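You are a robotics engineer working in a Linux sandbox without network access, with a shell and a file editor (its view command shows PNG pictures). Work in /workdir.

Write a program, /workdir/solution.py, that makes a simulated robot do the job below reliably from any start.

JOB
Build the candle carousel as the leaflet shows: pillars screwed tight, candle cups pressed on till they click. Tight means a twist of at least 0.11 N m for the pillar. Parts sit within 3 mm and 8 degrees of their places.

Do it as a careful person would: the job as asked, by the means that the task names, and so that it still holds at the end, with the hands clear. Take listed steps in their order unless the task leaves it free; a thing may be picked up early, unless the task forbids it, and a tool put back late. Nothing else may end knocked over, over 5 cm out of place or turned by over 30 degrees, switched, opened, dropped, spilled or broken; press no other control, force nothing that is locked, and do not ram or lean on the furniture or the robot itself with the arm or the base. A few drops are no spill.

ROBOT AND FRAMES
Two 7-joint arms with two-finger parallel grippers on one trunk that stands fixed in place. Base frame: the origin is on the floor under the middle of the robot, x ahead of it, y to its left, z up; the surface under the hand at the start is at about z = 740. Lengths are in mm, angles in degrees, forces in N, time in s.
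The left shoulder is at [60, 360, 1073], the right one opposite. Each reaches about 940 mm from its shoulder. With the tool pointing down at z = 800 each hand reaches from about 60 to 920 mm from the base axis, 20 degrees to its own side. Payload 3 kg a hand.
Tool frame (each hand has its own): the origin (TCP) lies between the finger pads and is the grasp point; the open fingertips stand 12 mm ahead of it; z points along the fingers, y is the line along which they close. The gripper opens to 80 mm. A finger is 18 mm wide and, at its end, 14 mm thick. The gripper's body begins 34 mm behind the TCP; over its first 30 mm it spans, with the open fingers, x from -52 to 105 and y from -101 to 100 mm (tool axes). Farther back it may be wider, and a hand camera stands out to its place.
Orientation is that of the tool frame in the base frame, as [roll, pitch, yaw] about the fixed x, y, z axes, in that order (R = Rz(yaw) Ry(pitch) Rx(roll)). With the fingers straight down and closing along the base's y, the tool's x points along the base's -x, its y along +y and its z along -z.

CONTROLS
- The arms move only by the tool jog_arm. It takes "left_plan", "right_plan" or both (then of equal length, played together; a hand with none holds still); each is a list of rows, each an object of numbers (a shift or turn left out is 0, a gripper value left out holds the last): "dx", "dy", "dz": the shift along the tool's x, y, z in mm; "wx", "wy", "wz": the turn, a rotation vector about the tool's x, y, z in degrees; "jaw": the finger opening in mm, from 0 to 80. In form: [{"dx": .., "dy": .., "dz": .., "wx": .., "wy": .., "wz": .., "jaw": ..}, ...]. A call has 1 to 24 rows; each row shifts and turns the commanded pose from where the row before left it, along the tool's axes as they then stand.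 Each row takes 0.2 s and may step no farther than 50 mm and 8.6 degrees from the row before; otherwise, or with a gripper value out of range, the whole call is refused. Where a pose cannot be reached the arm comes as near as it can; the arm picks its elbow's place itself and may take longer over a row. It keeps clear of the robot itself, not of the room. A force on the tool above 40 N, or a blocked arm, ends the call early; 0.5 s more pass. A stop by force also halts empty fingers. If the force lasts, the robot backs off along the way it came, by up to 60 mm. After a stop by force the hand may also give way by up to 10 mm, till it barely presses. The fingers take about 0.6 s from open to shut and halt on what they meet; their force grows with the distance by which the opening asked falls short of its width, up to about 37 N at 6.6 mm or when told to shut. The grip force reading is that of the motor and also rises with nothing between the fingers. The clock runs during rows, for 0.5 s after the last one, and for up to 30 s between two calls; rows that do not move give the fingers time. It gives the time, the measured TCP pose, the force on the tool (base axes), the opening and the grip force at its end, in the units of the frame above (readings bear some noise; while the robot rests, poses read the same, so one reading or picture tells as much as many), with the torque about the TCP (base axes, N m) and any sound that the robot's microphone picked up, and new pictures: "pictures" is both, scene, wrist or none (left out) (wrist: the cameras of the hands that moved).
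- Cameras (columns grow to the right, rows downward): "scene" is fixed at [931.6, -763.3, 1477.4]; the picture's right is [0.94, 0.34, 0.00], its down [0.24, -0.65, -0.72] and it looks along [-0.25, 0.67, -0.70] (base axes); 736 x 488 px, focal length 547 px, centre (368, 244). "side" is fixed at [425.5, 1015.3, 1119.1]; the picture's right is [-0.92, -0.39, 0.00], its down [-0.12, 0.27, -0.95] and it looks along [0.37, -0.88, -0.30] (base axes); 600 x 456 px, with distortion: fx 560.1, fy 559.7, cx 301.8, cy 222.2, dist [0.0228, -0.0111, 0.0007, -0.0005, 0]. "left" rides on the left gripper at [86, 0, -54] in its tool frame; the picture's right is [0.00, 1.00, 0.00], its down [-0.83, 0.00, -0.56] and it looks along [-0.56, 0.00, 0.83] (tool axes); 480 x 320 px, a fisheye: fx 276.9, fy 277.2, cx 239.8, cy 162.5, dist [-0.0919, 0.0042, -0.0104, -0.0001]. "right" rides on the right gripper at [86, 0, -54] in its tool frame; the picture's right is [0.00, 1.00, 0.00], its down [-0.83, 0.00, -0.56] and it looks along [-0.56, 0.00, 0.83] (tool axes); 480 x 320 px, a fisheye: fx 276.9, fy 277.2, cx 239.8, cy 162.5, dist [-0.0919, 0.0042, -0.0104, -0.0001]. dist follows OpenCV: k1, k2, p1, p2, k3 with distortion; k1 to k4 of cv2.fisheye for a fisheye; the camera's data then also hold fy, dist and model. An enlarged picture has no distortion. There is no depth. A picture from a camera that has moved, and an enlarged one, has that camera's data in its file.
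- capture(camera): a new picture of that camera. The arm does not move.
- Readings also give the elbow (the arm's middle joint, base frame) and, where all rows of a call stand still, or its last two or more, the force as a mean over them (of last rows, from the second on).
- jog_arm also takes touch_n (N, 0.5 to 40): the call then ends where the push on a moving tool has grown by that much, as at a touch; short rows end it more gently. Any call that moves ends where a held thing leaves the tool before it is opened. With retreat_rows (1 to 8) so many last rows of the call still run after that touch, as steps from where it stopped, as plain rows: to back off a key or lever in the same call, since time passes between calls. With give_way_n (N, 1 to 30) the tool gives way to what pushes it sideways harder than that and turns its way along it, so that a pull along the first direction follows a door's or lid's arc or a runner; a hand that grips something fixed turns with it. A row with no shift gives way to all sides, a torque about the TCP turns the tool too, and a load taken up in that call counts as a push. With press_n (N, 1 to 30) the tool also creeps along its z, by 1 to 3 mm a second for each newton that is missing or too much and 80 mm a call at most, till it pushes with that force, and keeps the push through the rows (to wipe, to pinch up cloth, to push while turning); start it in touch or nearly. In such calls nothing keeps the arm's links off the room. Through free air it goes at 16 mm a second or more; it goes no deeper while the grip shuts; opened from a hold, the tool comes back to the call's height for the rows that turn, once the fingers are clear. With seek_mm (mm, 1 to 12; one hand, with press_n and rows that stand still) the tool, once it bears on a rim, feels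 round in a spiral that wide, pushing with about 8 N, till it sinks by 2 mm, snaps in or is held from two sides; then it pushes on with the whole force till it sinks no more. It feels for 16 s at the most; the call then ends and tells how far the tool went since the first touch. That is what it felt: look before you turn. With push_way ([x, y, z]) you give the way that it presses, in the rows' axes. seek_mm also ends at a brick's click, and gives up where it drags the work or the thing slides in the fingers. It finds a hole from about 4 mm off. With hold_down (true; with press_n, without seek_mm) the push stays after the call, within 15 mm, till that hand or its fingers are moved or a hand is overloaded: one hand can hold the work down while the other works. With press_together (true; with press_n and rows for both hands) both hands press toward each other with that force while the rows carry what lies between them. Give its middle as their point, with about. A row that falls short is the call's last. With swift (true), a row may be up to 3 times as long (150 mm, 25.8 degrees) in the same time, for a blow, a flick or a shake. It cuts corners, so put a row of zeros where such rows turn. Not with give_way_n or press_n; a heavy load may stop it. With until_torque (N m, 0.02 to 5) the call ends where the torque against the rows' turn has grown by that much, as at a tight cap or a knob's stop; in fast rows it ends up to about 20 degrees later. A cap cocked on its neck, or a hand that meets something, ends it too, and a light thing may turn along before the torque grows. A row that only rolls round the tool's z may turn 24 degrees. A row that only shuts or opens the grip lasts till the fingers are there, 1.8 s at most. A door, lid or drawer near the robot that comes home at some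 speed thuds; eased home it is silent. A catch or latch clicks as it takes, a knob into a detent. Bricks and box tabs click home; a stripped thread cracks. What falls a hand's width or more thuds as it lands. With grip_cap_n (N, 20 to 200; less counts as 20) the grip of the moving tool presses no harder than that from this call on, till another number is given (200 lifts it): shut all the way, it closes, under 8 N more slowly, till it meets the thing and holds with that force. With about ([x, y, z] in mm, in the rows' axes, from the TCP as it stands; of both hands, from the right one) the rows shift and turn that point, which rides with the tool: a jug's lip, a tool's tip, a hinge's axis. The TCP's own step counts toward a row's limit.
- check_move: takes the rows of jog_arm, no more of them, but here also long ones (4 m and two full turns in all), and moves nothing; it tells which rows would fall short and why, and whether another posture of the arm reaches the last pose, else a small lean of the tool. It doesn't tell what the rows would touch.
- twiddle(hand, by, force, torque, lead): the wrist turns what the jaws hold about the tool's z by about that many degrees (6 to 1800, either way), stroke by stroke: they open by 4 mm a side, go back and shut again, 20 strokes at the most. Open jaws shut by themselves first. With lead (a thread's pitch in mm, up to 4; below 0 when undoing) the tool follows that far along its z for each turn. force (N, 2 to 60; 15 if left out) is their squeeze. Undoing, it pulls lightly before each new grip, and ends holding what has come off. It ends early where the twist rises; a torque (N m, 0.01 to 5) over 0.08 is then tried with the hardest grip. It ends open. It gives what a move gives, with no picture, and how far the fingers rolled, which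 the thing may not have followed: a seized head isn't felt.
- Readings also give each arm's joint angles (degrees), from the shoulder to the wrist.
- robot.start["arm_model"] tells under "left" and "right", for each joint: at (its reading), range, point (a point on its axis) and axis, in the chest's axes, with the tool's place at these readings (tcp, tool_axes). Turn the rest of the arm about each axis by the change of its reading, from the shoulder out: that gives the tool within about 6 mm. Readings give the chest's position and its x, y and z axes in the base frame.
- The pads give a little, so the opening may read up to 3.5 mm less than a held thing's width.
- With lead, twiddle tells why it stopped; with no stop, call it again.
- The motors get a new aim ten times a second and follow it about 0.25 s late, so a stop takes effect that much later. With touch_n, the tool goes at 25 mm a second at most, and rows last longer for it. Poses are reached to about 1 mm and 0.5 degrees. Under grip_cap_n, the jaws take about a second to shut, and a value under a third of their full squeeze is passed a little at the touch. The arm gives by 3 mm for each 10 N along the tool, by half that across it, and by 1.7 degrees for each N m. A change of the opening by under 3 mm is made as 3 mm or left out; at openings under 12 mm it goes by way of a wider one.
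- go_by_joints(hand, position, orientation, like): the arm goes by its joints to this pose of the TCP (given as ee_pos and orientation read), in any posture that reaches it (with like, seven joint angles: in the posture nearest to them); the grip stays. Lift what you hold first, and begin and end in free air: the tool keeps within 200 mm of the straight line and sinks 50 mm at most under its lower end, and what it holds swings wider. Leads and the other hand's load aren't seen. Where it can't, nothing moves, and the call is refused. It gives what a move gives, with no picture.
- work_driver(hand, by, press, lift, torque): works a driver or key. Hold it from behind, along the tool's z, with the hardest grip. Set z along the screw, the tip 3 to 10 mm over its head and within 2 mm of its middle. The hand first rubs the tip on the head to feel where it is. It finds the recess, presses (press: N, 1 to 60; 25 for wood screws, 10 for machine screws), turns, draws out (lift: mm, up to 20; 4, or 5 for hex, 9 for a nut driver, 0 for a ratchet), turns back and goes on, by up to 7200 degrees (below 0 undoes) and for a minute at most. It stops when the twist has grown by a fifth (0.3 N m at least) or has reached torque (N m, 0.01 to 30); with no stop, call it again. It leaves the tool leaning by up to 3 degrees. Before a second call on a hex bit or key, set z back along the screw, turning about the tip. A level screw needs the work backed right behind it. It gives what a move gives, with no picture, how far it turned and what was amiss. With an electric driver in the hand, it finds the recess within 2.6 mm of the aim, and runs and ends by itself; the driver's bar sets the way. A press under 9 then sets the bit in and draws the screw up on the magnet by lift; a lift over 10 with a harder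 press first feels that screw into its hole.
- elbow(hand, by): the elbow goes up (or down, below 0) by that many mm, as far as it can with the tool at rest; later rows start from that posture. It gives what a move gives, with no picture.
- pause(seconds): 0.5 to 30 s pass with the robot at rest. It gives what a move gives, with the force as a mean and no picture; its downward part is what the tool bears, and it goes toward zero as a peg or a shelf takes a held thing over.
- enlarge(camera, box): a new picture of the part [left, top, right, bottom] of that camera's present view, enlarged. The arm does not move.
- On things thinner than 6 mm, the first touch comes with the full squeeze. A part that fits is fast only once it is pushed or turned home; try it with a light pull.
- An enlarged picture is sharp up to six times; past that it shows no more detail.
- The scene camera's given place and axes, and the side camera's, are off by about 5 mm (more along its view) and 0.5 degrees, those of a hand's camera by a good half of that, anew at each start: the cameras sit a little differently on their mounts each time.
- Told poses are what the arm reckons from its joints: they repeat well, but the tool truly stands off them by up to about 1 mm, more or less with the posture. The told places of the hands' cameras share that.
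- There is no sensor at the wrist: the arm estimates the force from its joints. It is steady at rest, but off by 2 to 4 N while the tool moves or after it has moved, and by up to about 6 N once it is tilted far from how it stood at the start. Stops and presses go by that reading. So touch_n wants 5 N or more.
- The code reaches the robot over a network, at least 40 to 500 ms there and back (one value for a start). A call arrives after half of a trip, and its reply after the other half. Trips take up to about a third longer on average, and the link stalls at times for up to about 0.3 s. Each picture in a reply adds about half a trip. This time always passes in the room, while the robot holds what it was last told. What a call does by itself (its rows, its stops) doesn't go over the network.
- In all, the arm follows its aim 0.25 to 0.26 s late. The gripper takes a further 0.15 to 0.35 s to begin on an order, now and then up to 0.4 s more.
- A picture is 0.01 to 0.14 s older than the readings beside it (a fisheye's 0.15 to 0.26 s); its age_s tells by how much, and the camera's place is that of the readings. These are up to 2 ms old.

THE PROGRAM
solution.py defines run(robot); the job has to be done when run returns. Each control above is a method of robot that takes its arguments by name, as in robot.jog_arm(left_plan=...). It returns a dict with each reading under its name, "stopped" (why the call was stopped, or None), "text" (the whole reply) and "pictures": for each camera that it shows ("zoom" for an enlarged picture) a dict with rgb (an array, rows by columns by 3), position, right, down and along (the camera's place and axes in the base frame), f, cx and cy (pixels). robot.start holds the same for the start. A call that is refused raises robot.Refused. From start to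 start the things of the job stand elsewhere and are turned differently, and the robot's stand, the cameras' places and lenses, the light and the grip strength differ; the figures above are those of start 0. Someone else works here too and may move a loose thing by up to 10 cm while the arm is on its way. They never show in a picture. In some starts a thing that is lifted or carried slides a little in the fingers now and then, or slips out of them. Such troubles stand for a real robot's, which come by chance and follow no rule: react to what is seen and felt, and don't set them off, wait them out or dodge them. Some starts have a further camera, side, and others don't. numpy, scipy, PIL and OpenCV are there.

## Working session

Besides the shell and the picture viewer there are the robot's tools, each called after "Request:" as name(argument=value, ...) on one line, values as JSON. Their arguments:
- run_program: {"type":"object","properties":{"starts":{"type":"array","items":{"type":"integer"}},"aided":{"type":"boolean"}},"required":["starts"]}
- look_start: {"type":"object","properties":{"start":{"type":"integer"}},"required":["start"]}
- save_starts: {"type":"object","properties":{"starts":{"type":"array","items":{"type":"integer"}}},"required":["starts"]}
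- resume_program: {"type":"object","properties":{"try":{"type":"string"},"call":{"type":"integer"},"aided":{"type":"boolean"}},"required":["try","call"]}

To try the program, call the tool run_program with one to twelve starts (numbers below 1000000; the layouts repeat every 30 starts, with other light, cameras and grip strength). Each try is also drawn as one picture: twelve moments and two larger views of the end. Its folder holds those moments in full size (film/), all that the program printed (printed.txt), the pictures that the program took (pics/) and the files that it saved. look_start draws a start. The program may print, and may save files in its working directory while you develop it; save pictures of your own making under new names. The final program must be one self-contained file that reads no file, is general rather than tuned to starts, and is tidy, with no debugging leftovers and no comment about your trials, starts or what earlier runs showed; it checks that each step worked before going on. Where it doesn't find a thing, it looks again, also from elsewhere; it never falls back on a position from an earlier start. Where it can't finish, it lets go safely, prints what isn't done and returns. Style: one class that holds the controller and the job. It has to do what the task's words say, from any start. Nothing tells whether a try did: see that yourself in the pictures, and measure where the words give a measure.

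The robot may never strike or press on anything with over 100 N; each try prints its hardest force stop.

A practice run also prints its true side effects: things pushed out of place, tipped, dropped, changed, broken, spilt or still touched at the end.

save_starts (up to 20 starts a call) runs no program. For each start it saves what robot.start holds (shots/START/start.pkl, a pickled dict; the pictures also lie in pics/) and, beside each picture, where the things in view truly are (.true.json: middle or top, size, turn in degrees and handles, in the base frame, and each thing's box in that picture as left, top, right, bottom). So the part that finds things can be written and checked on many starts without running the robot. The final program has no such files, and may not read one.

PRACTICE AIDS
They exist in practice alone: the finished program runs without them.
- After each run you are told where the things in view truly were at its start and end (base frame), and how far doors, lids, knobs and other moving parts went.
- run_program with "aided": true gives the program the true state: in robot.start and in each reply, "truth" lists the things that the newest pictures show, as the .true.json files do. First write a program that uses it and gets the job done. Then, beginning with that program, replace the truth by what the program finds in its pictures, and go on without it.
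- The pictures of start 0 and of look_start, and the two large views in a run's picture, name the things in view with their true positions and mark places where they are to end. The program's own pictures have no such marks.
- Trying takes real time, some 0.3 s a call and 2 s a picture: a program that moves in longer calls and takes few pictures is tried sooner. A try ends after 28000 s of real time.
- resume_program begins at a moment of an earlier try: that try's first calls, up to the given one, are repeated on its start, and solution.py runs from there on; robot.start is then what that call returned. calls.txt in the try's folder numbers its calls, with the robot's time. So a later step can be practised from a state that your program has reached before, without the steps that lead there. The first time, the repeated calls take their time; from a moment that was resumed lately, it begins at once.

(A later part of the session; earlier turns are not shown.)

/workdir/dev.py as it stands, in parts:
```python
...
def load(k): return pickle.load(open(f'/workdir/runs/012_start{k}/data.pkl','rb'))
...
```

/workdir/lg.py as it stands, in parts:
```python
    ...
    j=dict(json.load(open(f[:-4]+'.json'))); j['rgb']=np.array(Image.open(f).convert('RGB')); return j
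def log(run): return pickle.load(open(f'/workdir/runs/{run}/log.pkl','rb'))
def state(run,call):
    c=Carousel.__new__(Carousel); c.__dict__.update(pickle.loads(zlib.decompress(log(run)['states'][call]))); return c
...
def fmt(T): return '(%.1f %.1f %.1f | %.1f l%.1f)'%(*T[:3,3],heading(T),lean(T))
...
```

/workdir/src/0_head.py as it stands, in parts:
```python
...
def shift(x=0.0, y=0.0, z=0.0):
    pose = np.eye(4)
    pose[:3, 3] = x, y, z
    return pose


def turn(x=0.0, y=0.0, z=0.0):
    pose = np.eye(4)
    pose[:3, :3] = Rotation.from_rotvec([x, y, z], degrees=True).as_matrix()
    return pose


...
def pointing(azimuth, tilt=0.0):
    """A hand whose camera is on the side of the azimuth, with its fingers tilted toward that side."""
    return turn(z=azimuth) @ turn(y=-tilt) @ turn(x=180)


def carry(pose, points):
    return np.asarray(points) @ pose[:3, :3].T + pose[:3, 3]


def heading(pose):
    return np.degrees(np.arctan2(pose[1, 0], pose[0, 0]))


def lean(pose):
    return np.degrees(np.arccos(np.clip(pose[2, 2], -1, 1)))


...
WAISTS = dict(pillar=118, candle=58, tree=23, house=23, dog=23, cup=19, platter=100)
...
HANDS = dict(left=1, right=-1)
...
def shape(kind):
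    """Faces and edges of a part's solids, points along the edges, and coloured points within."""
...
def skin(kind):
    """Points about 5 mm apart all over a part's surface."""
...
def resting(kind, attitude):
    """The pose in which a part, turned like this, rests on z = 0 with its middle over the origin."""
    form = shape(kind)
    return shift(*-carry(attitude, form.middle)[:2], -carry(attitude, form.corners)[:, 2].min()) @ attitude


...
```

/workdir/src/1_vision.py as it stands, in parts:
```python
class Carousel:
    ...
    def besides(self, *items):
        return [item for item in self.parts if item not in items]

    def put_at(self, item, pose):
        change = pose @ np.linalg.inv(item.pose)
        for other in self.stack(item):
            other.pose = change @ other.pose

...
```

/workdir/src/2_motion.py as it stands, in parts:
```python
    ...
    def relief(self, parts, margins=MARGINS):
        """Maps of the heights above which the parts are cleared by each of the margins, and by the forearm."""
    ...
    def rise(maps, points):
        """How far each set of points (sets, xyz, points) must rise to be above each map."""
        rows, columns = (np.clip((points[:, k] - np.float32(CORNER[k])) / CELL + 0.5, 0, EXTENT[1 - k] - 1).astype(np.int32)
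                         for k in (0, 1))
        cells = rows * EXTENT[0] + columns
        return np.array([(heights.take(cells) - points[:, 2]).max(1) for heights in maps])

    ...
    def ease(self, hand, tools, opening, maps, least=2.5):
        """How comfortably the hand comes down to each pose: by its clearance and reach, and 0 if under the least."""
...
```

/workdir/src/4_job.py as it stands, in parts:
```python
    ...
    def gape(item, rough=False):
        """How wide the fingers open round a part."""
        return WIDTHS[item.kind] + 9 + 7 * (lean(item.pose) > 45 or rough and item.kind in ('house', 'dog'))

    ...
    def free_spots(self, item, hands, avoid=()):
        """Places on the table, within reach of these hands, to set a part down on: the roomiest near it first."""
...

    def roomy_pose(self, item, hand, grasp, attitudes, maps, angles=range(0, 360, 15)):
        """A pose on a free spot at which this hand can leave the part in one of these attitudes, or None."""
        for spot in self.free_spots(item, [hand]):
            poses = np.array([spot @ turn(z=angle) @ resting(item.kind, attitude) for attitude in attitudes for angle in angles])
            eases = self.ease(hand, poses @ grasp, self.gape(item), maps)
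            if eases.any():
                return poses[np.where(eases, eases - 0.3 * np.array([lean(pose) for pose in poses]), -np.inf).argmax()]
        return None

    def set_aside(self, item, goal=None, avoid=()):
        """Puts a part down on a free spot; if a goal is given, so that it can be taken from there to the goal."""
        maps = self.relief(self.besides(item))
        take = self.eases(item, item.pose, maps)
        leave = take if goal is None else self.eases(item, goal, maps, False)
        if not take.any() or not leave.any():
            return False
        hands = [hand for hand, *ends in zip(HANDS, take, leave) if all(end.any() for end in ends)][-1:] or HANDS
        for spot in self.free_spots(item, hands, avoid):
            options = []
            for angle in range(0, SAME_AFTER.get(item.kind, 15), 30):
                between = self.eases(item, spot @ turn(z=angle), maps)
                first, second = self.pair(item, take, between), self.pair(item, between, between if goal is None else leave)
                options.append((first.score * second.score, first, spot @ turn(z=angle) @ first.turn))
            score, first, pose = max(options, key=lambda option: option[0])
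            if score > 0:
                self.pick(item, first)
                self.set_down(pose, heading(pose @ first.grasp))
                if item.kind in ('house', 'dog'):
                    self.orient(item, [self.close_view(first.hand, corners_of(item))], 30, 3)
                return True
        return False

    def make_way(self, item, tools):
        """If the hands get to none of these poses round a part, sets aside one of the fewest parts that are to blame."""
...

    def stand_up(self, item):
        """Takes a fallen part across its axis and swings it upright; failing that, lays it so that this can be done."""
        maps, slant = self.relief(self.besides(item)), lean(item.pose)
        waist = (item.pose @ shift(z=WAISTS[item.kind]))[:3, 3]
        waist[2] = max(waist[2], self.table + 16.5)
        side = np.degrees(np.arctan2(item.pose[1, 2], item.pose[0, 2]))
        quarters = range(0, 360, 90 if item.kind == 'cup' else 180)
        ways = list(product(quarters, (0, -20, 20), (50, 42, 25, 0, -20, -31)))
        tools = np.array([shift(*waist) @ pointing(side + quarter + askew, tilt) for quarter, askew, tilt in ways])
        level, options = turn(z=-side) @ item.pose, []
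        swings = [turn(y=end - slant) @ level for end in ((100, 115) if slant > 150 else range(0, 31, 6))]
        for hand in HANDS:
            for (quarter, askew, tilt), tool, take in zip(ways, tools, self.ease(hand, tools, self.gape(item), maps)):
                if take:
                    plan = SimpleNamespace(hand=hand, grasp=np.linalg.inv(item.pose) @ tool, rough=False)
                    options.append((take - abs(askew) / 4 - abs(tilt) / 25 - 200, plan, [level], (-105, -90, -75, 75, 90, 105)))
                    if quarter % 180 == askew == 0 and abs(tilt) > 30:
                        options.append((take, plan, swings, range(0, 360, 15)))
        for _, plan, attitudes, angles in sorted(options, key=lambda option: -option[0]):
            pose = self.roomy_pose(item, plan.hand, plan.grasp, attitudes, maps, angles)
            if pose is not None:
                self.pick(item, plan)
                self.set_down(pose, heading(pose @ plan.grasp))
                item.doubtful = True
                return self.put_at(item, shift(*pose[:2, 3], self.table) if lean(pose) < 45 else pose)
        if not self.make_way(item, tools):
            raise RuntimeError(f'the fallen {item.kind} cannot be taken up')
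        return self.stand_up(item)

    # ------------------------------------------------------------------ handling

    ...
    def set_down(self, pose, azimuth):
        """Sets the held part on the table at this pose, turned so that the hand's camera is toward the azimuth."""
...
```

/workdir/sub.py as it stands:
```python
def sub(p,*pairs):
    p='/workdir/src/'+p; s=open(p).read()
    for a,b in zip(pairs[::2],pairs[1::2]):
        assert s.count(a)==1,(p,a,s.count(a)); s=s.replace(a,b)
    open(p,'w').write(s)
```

```bash
cd /workdir; sed -n 28,76p src/1_vision.py; cat src/9_dev.py mk.py m_full.py m_drop.py sm.sh p.sh; ls; ls runs | tail -30
```

```text
        return [item for item in self.parts if item not in items]

    def put_at(self, item, pose):
        change = pose @ np.linalg.inv(item.pose)
        for other in self.stack(item):
            other.pose = change @ other.pose

    # ------------------------------------------------------------------ measuring by edges

    @staticmethod
    def fisheye(picture, rays):
        """Where rays, given in the camera's axes, meet a fisheye picture."""
        off_axis = np.linalg.norm(rays[..., :2], axis=-1, keepdims=True) + 1e-9
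        angle = np.minimum(np.arctan2(off_axis, rays[..., 2:]), 1.25)
        bent = angle * np.polyval([*picture['dist'][::-1], 1], angle ** 2)
        return (picture['cx'], picture['cy']) + rays[..., :2] * bent / off_axis * (picture['f'], picture['fy'])

    @staticmethod
    def camera_pose(picture):
        pose = shift(*picture['position'])
        pose[:3, :3] = Rotation.from_matrix(np.column_stack([picture[k] for k in ('right', 'down', 'along')])).as_matrix()
        return pose

    def make_view(self, picture, correction=np.eye(4), screens=()):
        """A picture without distortion, with its camera's pose and the parts of the hand that stand in it."""
        rgb, focal = np.asarray(picture['rgb'], np.float32), picture['f']
        centre = np.array([picture['cx'], picture['cy']]) - 0.5
        if picture.get('model') == 'fisheye':
            focal, centre = 330, np.array([450.0, 280.0])
            rays = np.dstack([*np.meshgrid(np.arange(900) - centre[0], np.arange(560) - centre[1]),
                              np.full((560, 900), focal)])
            rgb = self.sample(rgb, self.fisheye(picture, rays) - 0.5)
        smooth = cv2.GaussianBlur(rgb, (0, 0), 0.9)
        light = cv2.GaussianBlur(rgb.mean(2), (0, 0), 6)[..., None] + 25
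        gx = cv2.Sobel(smooth, cv2.CV_32F, 1, 0, scale=1 / 8) / light
        gy = cv2.Sobel(smooth, cv2.CV_32F, 0, 1, scale=1 / 8) / light
        tensor = np.dstack([(gx * gx - gy * gy).sum(2), 2 * (gx * gy).sum(2)])
        return SimpleNamespace(
            camera=self.camera_pose(picture) @ correction, focal=focal, centre=centre, screens=list(screens),
            rgb=rgb, slopes=(gx, gy), grain=tensor / (np.linalg.norm(tensor, axis=2, keepdims=True) + 0.05 ** 2))

    @staticmethod
    def project(view, points):
        local = (points - view.camera[:3, 3]) @ view.camera[:3, :3]
        return view.centre + view.focal * local[..., :2] / np.maximum(local[..., 2:], 1)

    @staticmethod
    def in_frame(view, pixels, margin=3):
        return ((pixels > margin) & (pixels < np.array(view.rgb.shape[1::-1]) - 1 - margin)).all(-1)


import pickle, time, traceback, base64, zlib
KIND={'carousel base':'base','carousel platter':'platter','dog figure':'dog','doghouse figure':'house','fir tree figure':'tree','crossbeam':'beam','fan wheel':'fan','red candle':'candle','pillar':'pillar','candle cup':'cup'}
class Proxy:
    def __init__(s,r,n): s.r=r; s.n=n; s.start=r.start; s.Refused=r.Refused; s.truth=r.start.get('truth',[]); s.last=None
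    def __getattr__(s,name):
        f=getattr(s.r,name)
        def g(**kw):
            s.n+=1; r=f(**kw); s.last=r
            if r.get('truth') and name in('capture','enlarge'): s.truth=r['truth']
            if name=='twiddle': print('   #%d'%s.n,'twiddle',r[kw['hand']+'_ee_pos'],r['text'][r['text'].find('fingers rolled'):][:300].replace('\n',' '))
            if name=='jog_arm':
                h='left' if 'left_plan' in kw else 'right'; o={k:v for k,v in kw.items() if 'plan' not in k and k!='push_way'}
                extra=[l for l in r['text'].split('\n') if any(w in l for w in('sound','click','heard','since','thud','crack','left the','slid','short'))]
                if r['stopped'] or 'press_n' in kw or extra: print('   #%d'%s.n,h,o,r[h+'_ee_pos'],'F',r[h+'_wrist_force'],'Mz',r[h+'_moment'][2],'w',r[h+'_opening'],(r['stopped'] or '')[:110].replace('stopped in ','').replace('the force on the tool changed by as much as was asked; the commanded pose now lies on','touch'),extra)
            return r
        return g
def fmt(T): return '(%.1f %.1f %.1f | %.1f l%.1f)'%(*T[:3,3],heading(T),lean(T))
class Dev(Carousel):
    log=[]; states={}
    def say(s,*a): print('#%d t%.0f'%(s.robot.n,s.reading['time_s']),*a)
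    def view_from(s,hand,pic):
        v=super().view_from(hand,pic); v.tag=dict(call=s.robot.n,hand=hand,tool=s.tool(hand),opening=s.reading[hand+'_opening'],corr=s.corrections[hand],zoom=pic.get('model')!='fisheye',green=s.greens.get(hand)); return v
    def err(s,item,T):
        L=[t for t in s.robot.truth if KIND.get(t['name'])==item.kind]; e=''
        if L:
            m=(T@shift(2*(item.kind=='dog'),0,shape(item.kind).middle[2]))[:3,3]
            t=min(L,key=lambda t:np.linalg.norm(t['centre']-m)); d=m-t['centre']
            if np.hypot(*d[:2])<40: e='err %.1f %.1f %.1f'%tuple(d)+(' yaw %.1f'%wrap(heading(T)-t['yaw'],PERIODS.get(item.kind,180)) if item.kind in(*PERIODS,'beam') else '')
        return e
    def locate(s,item,views,spread,frame=None,starts=(np.eye(4),),focus=None):
        before=item.pose; snap=[(p.serial,p.kind,p.pose,p.holder and p.holder.serial,p.fast) for p in s.parts]
        q,T=super().locate(item,views,spread,frame,starts,focus)
        s.log.append(dict(views=[v.tag for v in views],parts=snap,item=item.serial,held=s.held and s.held.serial,after=T,q=q,spread=spread,frame=frame,truth=s.robot.truth,focus=bool(focus)))
        s.say('  fit',item.kind,'held' if item is s.held else '','Z' if views[0].tag['zoom'] else 'W','F' if focus else '','q%.2f'%q,fmt(T),'d',np.round((T-before)[:3,3],1),s.err(item,T))
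        try:
            v=views[-1]; im=(255*(v.rgb/255.)**.7).astype(np.uint8); P,n=s.outline(v,[new_part(item.kind,T)],s.besides(item)); uv=s.project(v,P)
            for u,w in uv: im[int(round(w)),int(round(u))]=(0,255,255)
            if not v.tag['zoom'] and len(uv): a0=np.maximum(uv.min(0)-25,0).astype(int);b0=(uv.max(0)+25).astype(int); im=im[a0[1]:b0[1],a0[0]:b0[0]]
            cv2.imwrite('ov_%04d_%s.jpg'%(v.tag['call'],item.kind),im[...,::-1],[1,90])
        except Exception as x: pass
        return q,T
    def measure_held(s,view,slides=True):
        b=s.held.pose; super().measure_held(view,slides); s.say('  HELD',s.held.kind,fmt(s.held.pose),'d',np.round((s.held.pose-b)[:3,3],1),s.err(s.held,s.held.pose))
    def press(s,hand,force,rows,**o):
        r=super().press(hand,force,rows,**o)
        if s.held and getattr(s,'goal',None) is not None: s.say('  PROUD',s.held.kind,force,np.round((s.held.pose-s.goal)[[2,0,1],3],1))
        return r
    def sight_ring(s,goal,view):
        b=s.held.pose; r=super().sight_ring(goal,view); F=turn(z=heading(s.tool(s.active)))[:3,:3]
        s.say('  RING moved',np.round((r-goal)[:3,3]@F,1),'foot moved',np.round((s.held.pose-b)[:3,3]@F,1))
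        try:
            im=(255*(view.rgb/255.)**.7).astype(np.uint8); P,n=s.outline(view,[s.held,new_part('ring',r)],[])
            for u,w in s.project(view,P): im[int(round(w)),int(round(u))]=(0,255,255)
            cv2.imwrite('ov_%04d_ring.jpg'%view.tag['call'],im[...,::-1],[1,90])
        except Exception as x: pass
        return r
    def spot_studs(s,base,view,within):
        T=super().spot_studs(base,view,within); s.say('  STUDS',fmt(T),s.err(base,T)); return T
    def foot_tint(s,view):
        r=super().foot_tint(view); s.say('  tint %.2f'%r); return r
    def pick(s,item,plan,rise=30):
        t=item.pose@plan.grasp; s.say('PICK',item.kind,plan.hand,'score %.1f az %.0f tilt %.0f'%(getattr(plan,'score',0),heading(t),np.degrees(np.arcsin(t[2,0]))),fmt(item.pose)); super().pick(item,plan,rise); s.say('  opening',s.reading[plan.hand+'_opening'],s.reading[plan.hand+'_grip_force'],'joints',s.reading[plan.hand+'_joint angles'])
    def touch_down(s,goal):
        s.goal=goal; e=np.round((s.held.pose-goal)[:2,3],1); super().touch_down(goal); t=s.tool(s.active); s.say('  touch %.1f'%(s.held.pose-goal)[2,3],'off',e,np.round((s.held.pose-goal)[:2,3],1),'az %.0f'%heading(t))
    def glide(s,hand,poses,*a,**k):
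        n=s.robot.n
        try: return super().glide(hand,poses,*a,**k)
        finally:
            e=(s.tool(hand)-poses[-1])[:3,3]
            if np.linalg.norm(e)>1.5 or (s.robot.n>n+1 and len(poses)<3): s.say('  glide calls',s.robot.n-n,'err',np.round(e,1),s.reading[hand+'_joint angles'])
    def release(s,holder=None):
        s.say('  release',s.held.kind,fmt(s.held.pose)); super().release(holder)
    def snapshot(s,what):
        d={k:v for k,v in s.__dict__.items() if k not in('robot','reading','seats')}
        d['lenses']={h:dict(l,rgb=np.zeros(l['rgb'].shape,np.uint8)) for h,l in s.lenses.items()}
        s.states[s.robot.n]=zlib.compress(pickle.dumps(d)); s.say('=====',what,'cpu %.0f'%time.process_time())
        pickle.dump(dict(log=s.log,states=s.states),open('log.pkl','wb'))
    def mount(s,kind,*a): s.snapshot(kind); return super().mount(kind,*a)
    def draw_base_near(s): s.snapshot('base'); return super().draw_base_near()
    def work(s):
        s.snapshot('work')
        if s.reading['time_s']>LIMIT: raise SystemExit
        try: return super().work()
        except Exception as e:
            s.say('!!!!!',e if type(e) is RuntimeError else traceback.format_exc()[-900:]); s.snapshot('mishap')
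            s.mishaps=getattr(s,'mishaps',0)+1
            if s.mishaps>MISHAPS: raise SystemExit
            raise
    def let_go(s):
        try: return super().let_go()
        except Exception as e: s.say('!!!!! let_go',e if type(e) is RuntimeError else traceback.format_exc()[-900:]); raise
    def find(s,item,views,*a):
        super().find(item,views,*a); s.say('FOUND',item.kind,fmt(item.pose),'seen %.2f'%s.seen(item,views),s.err(item,item.pose))
    def gather(s): s.snapshot('gather'); return super().gather()
LIMIT,MISHAPS=2200,6
def run(robot):
    if STATE:
        c=Dev.__new__(Dev); c.__dict__.update(pickle.loads(zlib.decompress(base64.b64decode(STATE)))); c.robot=Proxy(robot,CALL); c.reading=dict(robot.start); c.mishaps=0; [p.__dict__.setdefault('shaken',False) for p in c.parts]
    else: c=Dev(Proxy(robot,0))
    try: main(c)
    except BaseException: print(traceback.format_exc()[-900:])
    c.snapshot('end')
    print(' '*TAIL)
import sys,glob,pickle,base64,zlib
from types import SimpleNamespace
import numpy as np
# mk.py main.py [try call] 
src=''.join(open(f).read() for f in sorted(glob.glob('/workdir/src/[0-8]_*.py')))+open('/workdir/src/9_dev.py').read()
st,call='',0
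if len(sys.argv)>3:
    call=int(sys.argv[3]); L=pickle.load(open(f'/workdir/runs/{sys.argv[2]}/log.pkl','rb'))
    if call in L['states']: st=L['states'][call]
    else:
        d=pickle.loads(zlib.decompress(L['states'][max(k for k in L['states'] if k<call)]))
        e=[e for e in L['log'] if e['views'][-1]['call']==call][-1]; P={p.serial:p for p in d['parts']}; tag=e['views'][-1]
        for n,k,p,h,f in e["parts"]: P[n].pose=p; P[n].holder=P.get(h); P[n].fast=f
        P[e['item']].pose=e['after']; d['active']=tag['hand']; d['aims'][tag['hand']]=tag['tool']; d['held']=P.get(e['held'])
        if d['held']: d['grasp']=np.linalg.inv(d['held'].pose)@tag['tool']
        st=zlib.compress(pickle.dumps(d))
    st=base64.b64encode(st).decode()
open('/workdir/solution.py','w').write(src+f'STATE,CALL,TAIL={st!r},{call},2500\n'+open(sys.argv[1]).read())
def main(c):
    c.run()
def main(c):
    b=[t for t in c.robot.truth if t['name']=='carousel base'][0]['centre']
    G={(673,-16):[('tree',45),('house',45),('dog',45)],(757,-40):[('candle',0),('pillar',0),('candle',14)],(762,10):[('platter',0),('fan',0),('beam',0),('pillar',14)],(719,140):[('dog',-32),('cup',45),('platter',40)]}
    todo=G[min(G,key=lambda p:np.hypot(p[0]-b[0],p[1]-b[1]))]
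    c.survey(); c.site=c.choose_site()
    for kind,tilt in todo:
        c.snapshot('drop'+kind)
        maps=c.relief(c.parts)
        opts=[(c.plan(i,i.pose),i) for i in c.parts if i.kind==kind and lean(i.pose)<45]
        plan,item=max(opts,key=lambda o:o[0].score)
        if plan.score<=0: c.say('no plan',kind); continue
        try:
            c.pick(item,plan,27); h=c.active
            if tilt: c.move(h,[shift(z=8)@c.aims[h]@turn(y=tilt)])
            c.jaws(h,c.opened); c.jaws(h,0); c.measure_held(c.held_view())
        except RuntimeError as e: c.say('!!!!!',e); c.let_go()
        for _ in range(5):
            c.snapshot('work')
            try:
                c.survey(); fallen=[i for i in c.parts if lean(i.pose)>45]
                c.say('TRUE',[(t['name'][-9:],t['centre'],t['tilt']) for t in c.robot.truth if t['tilt']>5])
                if not fallen: break
                c.stand_up(fallen[0])
            except RuntimeError as e: c.say('!!!!!',e); c.let_go()
#!/bin/bash
# sm.sh runs... : compact summary
for r in "$@"; do python3 - $r <<'P'
import sys,re
r=sys.argv[1]; out=[]; 
for l in open(f'/workdir/runs/{r}/printed.txt'):
    m=re.search(r'#(\d+) t(\d+) ===== (\w+)',l)
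    if m and m[3] not in('mishap',): out.append(' %s@%s'%(m[3][:4],m[1]))
    elif 'PICK' in l: w=l.split(); out.append(' [%s %s%s]'%(w[3][:3],w[4][0],w[10]))
    elif ' touch ' in l and 'off' in l and 'touch_n' not in l: out.append(' t%s'%l.split()[3])
    elif 'tint' in l: out.append('(%s)'%l.split()[-1][1:])
    elif 'twiddle' in l: out.append(' w%s%s'%(re.search(r'rolled: (-?\d+)',l)[1],'!' if 'twist' in l else ''))
    elif 'snap' in l or 'click' in l: out.append('*')
    elif '!!!!!' in l: out.append('\n   !!'+l.strip()[:150]+'\n   ')
    elif 'HELD' in l:
        m=re.search(r'l([\d.]+)\) d \[(.*?)\]',l); d=[float(x) for x in m[2].split()]
        if abs(d[2])>2.5 or float(m[1])>3 and max(map(abs,d))>2.5: out.append(' SLID(%s l%s dz%.0f)'%(l.split()[0],m[1],d[2]))
    elif l.startswith(('Not done','The carousel')): out.append('\n   '+l.strip())
print(r,''.join(out))
P
done
#!/bin/bash
# p.sh run from_call to_call [grep -v pattern]
awk -v a=$2 -v b=$3 '{ if (match($0,/#[0-9]+/)) n=substr($0,RSTART+1,RLENGTH-1)+0; if (n>=a && n<=b) print }' runs/$1/printed.txt | grep -v '^ *$' | sed -e 's/the force on the tool changed by as much as was.*/TOUCH/; s/ (right hand)//; s/ (left hand)//; s/  */ /g; s/ \[\]$//' | grep -v -e "${4:-zzzz}" | cut -c1-${W:-190}
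__pycache__
b1.py
b1s.py
b2.py
b3.py
b4.py
cal.pkl
dev.py
e1.py
f0.txt
f1.txt
fake.py
lay.py
lg.py
m_drop.py
m_e1.py
m_full.py
m_part.py
m_survey.py
m_until.py
mk.py
mont.py
ov.py
p.sh
pics
prof.out
rect.py
runs
shots
sm.sh
solution.py
src
src_bak1
src_bak2
src_bak3
start0
sub.py
t1.py
t10.py
t11.py
t12.py
t13.py
t14.py
t15.py
t16.py
t17.py
t18.py
t19.py
t2.py
t20.py
t21.py
t22.py
t23.py
t24.py
t25.py
t26.py
t3.py
t4.py
t4p.py
t5.py
t6.py
t7.py
t8.py
t9.py
v1.py
v10.py
v2.py
v3.py
v4.py
v5.py
v6.py
v7.py
v8.py
v9.py
xlib.py
021_start127
021_start131
021_start132
021_start135
021_start137
021_start140
021_start143
021_start146
022_start152
022_start154
022_start156
022_start158
023_start159
023_start160
023_start163
023_start164
023_start166
023_start168
023_start169
023_start171
023_start172
023_start174
023_start175
023_start177
024_start164
025_start164
026_start120
026_start137
026_start146
026_start160
```

```bash
cd /workdir; W=170 ./p.sh 026_start137 120 175 'fit ' | head -60; echo; W=170 ./p.sh 026_start160 35 75 'fit ' | head -40; cat v8.py
```

```text
#121 t331 ===== work cpu 81
#132 t364 FOUND pillar (845.0 -422.7 751.0 | 51.3 l90.0) seen 0.85 err 1.6 3.2 1.0
#134 t377 glide calls 2 err [ 1.2 -0.5 -0.9] [-16.8, -20.9, -7.4, 139.4, -2.9, 61.3, -112.4]
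#137 t386 FOUND pillar (843.9 -426.7 751.0 | 51.4 l90.0) seen 0.73 err 0.4 -0.8 1.0
#140 t396 FOUND pillar (844.4 -426.4 751.0 | 51.0 l90.0) seen 0.85 err 1.5 -0.9 1.0
#141 t396 TRUE [('pillar', [888.0, -370.0, 750.0], 91)]
#141 t396 PICK pillar right score 19.4 az -135 tilt 0 (790.0 -400.3 748.0 | -90.1 l0.0)
#147 t416 glide calls 1 err [-0.6 -0.8 -1.2] [-14.6, 44.7, 15.0, 79.7, -12.2, 57.2, -42.1]
#148 t416 HELD pillar (790.2 -402.2 777.2 | -90.1 l0.3) d [ 0.6 0.1 -0.2] err 1.5 0.5 -0.3
#148 t416 opening 18.5 34.6 joints [-14.6, 44.7, 15.0, 79.7, -12.2, 57.2, -42.1]
#149 t421 glide calls 1 err [-0.5 -1.2 -0.7] [-31.5, 26.7, 10.1, 111.9, -6.6, 42.2, -47.4]
#150 t421 HELD pillar (634.6 -588.3 764.4 | -105.1 l0.5) d [-0.2 0.6 0.1] err 1.0 0.4 -0.1
 #152 right {'touch_n': 6} [635.1, -588.7, 856.5] F [-1.8, -1.5, 0.2] Mz 0.03 w 18.5 row 9: TOUCH
#152 t428 touch -0.0 off [-1.4 -0.3] [-0.4 0.4] az -150
#152 t428 release pillar (635.6 -587.6 740.0 | -105.0 l0.0)
#154 t431 PICK pillar right score 0.0 az 51 tilt 50 (844.5 -425.9 751.4 | 168.4 l90.6)
 #159 right {'touch_n': 9} [917.6, -332.0, 770.6] F [-1.4, -0.8, 2.0] Mz -0.32 w 38.5 row 8: TOUCH
#159 t447 glide calls 1 err [ 0.4 0.3 14.1] [-8.7, 80.6, 14.1, 42.7, 47.2, 39.5, 86.0]
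#159 t447 !!!!! the right hand was stopped on its way: stopped in row 8: TOUCH
#161 t450 ===== work cpu 107
#163 t458 glide calls 2 err [-1.1 -0.7 -1.5] [-14.3, 1.3, 8.1, 112.8, 0.0, 65.8, -6.1]
#165 t464 glide calls 1 err [ 1.5 -0.4 -0.1] [-14.1, 1.7, 8.1, 112.1, -0.3, 66.3, -5.9]
#168 t474 glide calls 2 err [-1.4 -0.7 -1.2] [-23.2, 10.2, 18.2, 122.9, 1.6, 13.5, -187.4]
#171 t484 glide calls 2 err [ 1.2 -0.9 0. ] [-24.1, 10.5, 19.2, 122.5, 1.1, 13.6, -187.3]
#172 t484 FOUND pillar (844.8 -423.3 751.4 | 168.6 l90.6) seen 0.84 err 1.8 2.2 0.6

#46 t120 TRUE [('ed candle', [749.0, -240.0, 1018.0], 44)]
#46 t120 PICK candle right score 0.0 az 179 tilt -31 (780.1 -240.3 991.4 | 41.7 l50.1)
 #49 right {} [719.4, -239.8, 1050.8] F [-1.8, 0.0, -0.4] Mz -0.32 w 28.7 ['heard: thud']
#52 t142 !!!!! the candle is not where it was
#53 t142 HELD candle (743.4 -235.3 999.2 | -151.2 l5.0) d [-13.3 1.1 -6.1] 
#55 t150 HELD candle (750.5 -297.4 766.2 | -90.1 l0.2) d [ 0. -0. -0.] 
#57 t156 touch -2.1 off [ 0.5 -0.4] [ 0.3 -0.7] az -119
#57 t156 release candle (750.3 -297.7 740.0 | -90.0 l0.0)
#59 t158 ===== work cpu 46
#65 t179 glide calls 2 err [-0.1 -1.1 1.3] [-4.5, 9.7, -0.3, 122.4, 10.8, 14.0, -194.2]
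#69 t189 FOUND candle (694.0 -238.9 746.5 | -0.8 l90.0) seen 0.88 err 6.5 0.4 -0.5
#74 t210 FOUND candle (696.0 -240.0 746.5 | -1.0 l90.0) seen 0.79 err 8.5 -0.8 -0.5
from lg import *
import time
c=state('024_start164',414); item=[p for p in c.parts if lean(p.pose)>45][0]
def pick(item,plan,*a): t=item.pose@plan.grasp; c.g=plan.grasp; c.i=item; print('pick',item.kind,plan.hand,'az %.0f tilt %.0f'%(heading(t),np.degrees(np.arcsin(t[2,0]))))
def sd(pose,az): t=pose@c.g; print('  down',fmt(pose),'az %.0f tilt %.0f'%(heading(t),np.degrees(np.arcsin(t[2,0])))); c.put_at(c.i,pose); c.i.holder=None
c.pick=pick; c.set_down=sd
for k in range(3):
    t=time.time(); c.stand_up(item); print(time.time()-t)
    if lean(item.pose)<45: break
```

```bash
cd /workdir; cp -r src src_bak4; python3 - <<'E'
from sub import sub
s=open('src/4_job.py').read()
a=s.index("    def roomy_pose("); b=s.index("    def set_aside(")
s=s[:a]+'''    def roomy_pose(self, item, hand, grasp, attitudes, maps, later=()):
        """A pose on a free spot to leave the part at in one of these attitudes, with room for a later grasp; or None."""
        for spot in self.free_spots(item, [hand]):
            poses = np.array([spot @ turn(z=angle) @ resting(item.kind, attitude)
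                              for attitude in attitudes for angle in range(0, 360, 15)])
            eases = self.ease(hand, poses @ grasp, self.gape(item), maps)
            if len(later):
                eases = np.minimum(eases, self.ease(hand, poses[:, None] @ later, self.gape(item), maps, 4).max(1))
            if eases.any():
                return poses[np.where(eases, eases - 0.3 * np.array([lean(pose) for pose in poses]), -np.inf).argmax()]
        return None

'''+s[b:]
a=s.index("    def stand_up("); b=s.index("    # ------------------------------------------------------------------ handling")
s=s[:a]+'''    def crosswise(self, item, station, ways):
        """Tool poses round a lying part, so far along its axis, by (turn from that axis, tilt), with the palm clear of it."""
        x, y, z = carry(item.pose, (0, 0, station))
        side = np.degrees(np.arctan2(item.pose[1, 2], item.pose[0, 2]))
        attitudes = [pointing(side + angle, tilt) for angle, tilt in ways]
        tools = np.array([shift(x, y, max(z, self.table + 2 - carry(attitude, shape('finger').corners)[:, 2].min())) @ attitude
                          for attitude in attitudes])
        body = np.array([carry(tool, np.r_[skin('palm'), skin('wrist')]).T for tool in tools])
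        return tools[self.rise(self.relief([item], [1.5])[:1], body)[0] < 0]

    def stand_up(self, item):
        """Takes a fallen part across its axis and swings it upright; failing that, lays it so that this can be done."""
        maps, slant, own = self.relief(self.besides(item)), lean(item.pose), np.linalg.inv(item.pose)
        level = turn(z=-np.degrees(np.arctan2(item.pose[1, 2], item.pose[0, 2]))) @ item.pose
        swung = [turn(y=end - slant) @ level for end in ((100, 115) if slant > 150 else range(0, 19, 6))]
        angles = range(0, 360, 45) if item.kind == 'cup' else (0, 180, -20, 20, 160, 200)
        raising = self.crosswise(item, WAISTS[item.kind], ((180, 50), (180, 44), (0, -31)))
        shifting = np.concatenate([self.crosswise(item, station, product(angles, (0, -20, 25, 42, 50)))
                                   for station in (shape(item.kind).middle[2], WAISTS[item.kind])])
        for tools, attitudes, later in ((raising, swung, ()), (shifting, [level], own @ raising)):
            eases = np.array([self.ease(hand, tools, self.gape(item), maps) for hand in HANDS])
            askew = abs((own @ tools)[:, 2, 1]) * (item.kind != 'cup')
            scores = (np.minimum(eases, 5) + 20 - 15 * askew - np.arange(len(tools)) / 20) * (eases > 0)
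            for hand, way in np.transpose(np.unravel_index(np.argsort(-scores, None)[:min(6, (eases > 0).sum())], scores.shape)):
                plan = SimpleNamespace(hand=list(HANDS)[hand], grasp=own @ tools[way], rough=False)
                pose = self.roomy_pose(item, plan.hand, plan.grasp, attitudes, maps, later)
                if pose is not None:
                    self.pick(item, plan)
                    self.set_down(pose, heading(pose @ plan.grasp))
                    item.doubtful = True
                    return self.put_at(item, shift(*pose[:2, 3], self.table) if lean(pose) < 45 else pose)
        if not self.make_way(item, shifting):
            raise RuntimeError(f'the fallen {item.kind} cannot be taken up')
        return self.stand_up(item)

'''+s[b:]
open('src/4_job.py','w').write(s)
E
cat lg.py; cat > v8.py <<'E'
from lg import *
import time,sys,pickle
for run in sys.argv[1:]:
  L=pickle.load(open(f'runs/{run}/log.pkl','rb'))
  seen=set()
  for call in L['states']:
    c=state(run,call)
    for item in [p for p in c.parts if lean(p.pose)>45 and p.pose[2,3]<800]:
        key=(item.kind,*(item.pose[:2,3]/30).round())
        if key in seen: continue
        seen.add(key); print(run,call,item.kind,fmt(item.pose))
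        def pick(item,plan,*a): t=item.pose@plan.grasp; c.g=plan.grasp; c.i=item; print('  pick',item.kind,plan.hand,'az %.0f tilt %.0f z %.1f'%(heading(t),np.degrees(np.arcsin(t[2,0])),t[2,3]))
        def sd(pose,az): t=pose@c.g; print('     down',fmt(pose),'az %.0f tilt %.0f'%(heading(t),np.degrees(np.arcsin(t[2,0])))); c.put_at(c.i,pose); c.i.holder=None
        c.pick=pick; c.set_down=sd; c.close_view=lambda *a:None; c.orient=lambda *a:1
        for k in range(4):
            t=time.time()
            try: c.stand_up(item)
            except RuntimeError as e: print('  !!',e); break
            if lean(item.pose)<45: break
        print('   %.1fs'%(time.time()-t))
E
OMP_NUM_THREADS=1 python3 v8.py 024_start164 026_start120 026_start137 026_start146 026_start160
```

```text
from dev import *
import json,zlib,os,sys
from PIL import Image
def pics(run): return sorted(glob.glob(f'/workdir/runs/{run}/pics/*.png'),key=lambda f:int(os.path.basename(f).split('_')[0]))
def loadpic(f):
    j=dict(json.load(open(f[:-4]+'.json'))); j['rgb']=np.array(Image.open(f).convert('RGB')); return j
def log(run): return pickle.load(open(f'/workdir/runs/{run}/log.pkl','rb'))
def state(run,call):
    c=Carousel.__new__(Carousel); c.__dict__.update(pickle.loads(zlib.decompress(log(run)['states'][call]))); return c
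class Run:
    def __init__(s,name):
        s.name=name; G=log(name); s.L=G['log']; s.S=G['states']
        calls=[int(l.split()[0]) for l in open(f'/workdir/runs/{name}/calls.txt') if l.split()[-1] in('capture','enlarge')]
        fs=[f for f in pics(name) if not os.path.basename(f).startswith('000')]
        s.file=dict(zip(calls[-len(fs):] if len(fs)<len(calls) else calls,fs)); s.cache={}
        s.last=pickle.loads(zlib.decompress(s.S[max(s.S)]))
    def view(s,tag,label=False):
        if tag['call'] not in s.cache:
            if len(s.cache)>8: s.cache.clear()
            s.cache[tag['call']]=C.make_view(loadpic(s.file[tag['call']]),tag['corr'],C.hand_parts(tag['tool'],tag['opening']))
        v=s.cache[tag['call']]; v.tag=tag
        if label and not hasattr(v,'labels'): C.label(v,s.last['greens'][tag['hand']])
        return v
    def parts(s,e):
        P={t[0]:SimpleNamespace(serial=t[0],kind=t[1],pose=t[2].copy(),holder=t[3],fast=len(t)>4 and t[4],doubtful=False,shaken=False) for t in e['parts']}
        for p in P.values(): p.holder=P.get(p.holder) if p.holder is not None else None
        return P
    def kind(s,e): return [t[1] for t in e['parts'] if t[0]==e['item']][0]
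    def find(s,call,kind): return [e for e in s.L if e['views'][-1]['call']==call and s.kind(e)==kind]
    def ctl(s,e,label=False,cls=None):
        c=(cls or Carousel).__new__(cls or Carousel); c.__dict__.update(s.last); P=s.parts(e); c.parts=list(P.values())
        tag=e['views'][-1]; c.active=tag['hand']; c.held=P.get(e['held']); c.tool=lambda h:tag['tool']; c.reading={c.active+'_opening':tag['opening']}
        if c.held: c.grasp=np.linalg.inv(c.held.pose)@tag['tool']
        return c,P[e['item']],[s.view(t,label) for t in e['views']]
def fmt(T): return '(%.1f %.1f %.1f | %.1f l%.1f)'%(*T[:3,3],heading(T),lean(T))
def true_of(e,kind,T):
    L=[t for t in e['truth'] if KIND.get(t['name'])==kind]
    m=carry(T,shape(kind).middle)
    return min(L,key=lambda t:np.linalg.norm(t['centre']-m)) if L else None
RUNS21=[f'021_start{k}' for k in (120,121,123,125,127,131,132,135,137,140,143,146)]
024_start164 412 cup (814.7 -113.0 759.2 | 78.7 l106.6)
  pick candle right az -109 tilt 0 z 803.0
     down (606.0 -264.0 740.0 | -105.0 l0.0) az -120 tilt -0
  pick candle right az -124 tilt 0 z 803.0
     down (636.0 -351.0 740.0 | -105.0 l0.0) az -135 tilt 0
  pick cup right az -18 tilt 0 z 755.2
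     down (711.5 -428.5 758.1 | 51.7 l106.6) az -45 tilt 0
  pick cup right az -135 tilt -31 z 756.8
     down (702.8 -441.7 743.4 | 58.0 l18.0) az 60 tilt 58
   0.4s
026_start120 85 tree (708.8 -302.6 754.3 | 144.3 l97.3)
  pick tree right az -22 tilt 25 z 756.6
     down (645.0 -412.2 753.9 | 96.1 l97.3) az -70 tilt 25
  pick tree right az 90 tilt 44 z 756.7
     down (647.1 -445.8 743.4 | 104.2 l18.0) az -75 tilt -35
   0.3s
026_start137 161 pillar (843.1 -424.1 751.4 | 168.7 l90.6)
  pick pillar right az -129 tilt -20 z 756.3
     down (768.5 -533.9 752.4 | 12.6 l90.6) az 75 tilt -20
  pick pillar right az 75 tilt 50 z 756.5
     down (822.0 -567.0 740.0 | 31.2 l0.0) az -150 tilt -41
   0.4s
026_start146 72 dog (599.0 -192.7 754.7 | -180.0 l98.2)
  pick dog right az 90 tilt 44 z 756.7
     down (632.2 -441.5 743.4 | -15.2 l18.0) az -105 tilt -36
   0.4s
026_start146 179 dog (628.1 -429.9 751.8 | -15.0 l94.5)
  pick dog right az 75 tilt 50 z 756.5
     down (626.3 -443.2 742.3 | 149.4 l12.0) az -120 tilt -32
   0.4s
026_start160 104 candle (742.3 -334.0 750.5 | -47.5 l93.3)
  pick candle right az -105 tilt 0 z 754.0
     down (619.3 -626.0 750.5 | 162.5 l93.3) az 105 tilt 0
  pick candle right az 105 tilt 44 z 756.7
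     down (618.0 -666.0 740.0 | 39.8 l0.0) az -135 tilt -49
   0.4s
026_start160 132 candle (760.2 -266.9 745.1 | -171.5 l89.5)
  pick candle right az -105 tilt 25 z 756.6
     down (659.9 -645.3 746.5 | 143.5 l89.5) az -150 tilt 25
  pick candle right az 30 tilt 50 z 756.5
     down (627.0 -666.0 740.0 | 43.8 l0.0) az -135 tilt -39
   0.4s
026_start160 191 candle (634.7 -625.9 746.5 | -36.6 l89.8)
  pick candle right az 75 tilt 50 z 756.5
     down (624.0 -666.0 740.0 | 45.4 l0.0) az -135 tilt -40
   0.4s
026_start160 346 candle (607.3 -706.1 746.5 | -12.2 l89.8)
  pick candle right az 75 tilt -0 z 754.0
     down (653.9 -645.3 746.5 | 122.8 l89.8) az -150 tilt -0
  pick candle right az 30 tilt 50 z 756.5
     down (627.0 -666.0 740.0 | 40.9 l0.0) az -135 tilt -40
   0.4s
026_start160 490 candle (610.3 -703.1 746.5 | 6.7 l89.3)
  pick candle right az 75 tilt -0 z 754.0
     down (650.3 -633.7 746.5 | 156.7 l89.3) az -135 tilt -0
  pick candle right az 45 tilt 50 z 756.5
     down (621.0 -663.0 740.0 | 43.2 l0.0) az -135 tilt -39
   0.4s
```

```bash
cd /workdir; python3 - <<'E'
from sub import sub
sub('4_job.py',"- np.arange(len(tools)) / 20)","- np.linspace(0, 5, len(tools)))")
sub('4_job.py',"((180, 50), (180, 44), (0, -31))","((180, 50), (0, -31), (180, 44))")
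E
OMP_NUM_THREADS=1 python3 v8.py 026_start146 024_start164; python3 mk.py m_full.py
```

```text
026_start146 72 dog (599.0 -192.7 754.7 | -180.0 l98.2)
  pick dog right az 90 tilt 44 z 756.7
     down (632.2 -441.5 743.4 | -15.2 l18.0) az -105 tilt -36
   0.7s
026_start146 179 dog (628.1 -429.9 751.8 | -15.0 l94.5)
  pick dog right az 75 tilt 50 z 756.5
     down (626.3 -443.2 742.3 | 149.4 l12.0) az -120 tilt -32
   0.2s
024_start164 412 cup (814.7 -113.0 759.2 | 78.7 l106.6)
  pick candle right az -109 tilt 0 z 803.0
     down (606.0 -264.0 740.0 | -105.0 l0.0) az -120 tilt -0
  pick candle right az -124 tilt 0 z 803.0
     down (636.0 -351.0 740.0 | -105.0 l0.0) az -135 tilt 0
  pick cup right az -18 tilt 0 z 755.2
     down (711.5 -428.5 758.1 | 51.7 l106.6) az -45 tilt 0
  pick cup right az -135 tilt -31 z 756.8
     down (702.8 -441.7 743.4 | 58.0 l18.0) az 60 tilt 58
   0.3s
```

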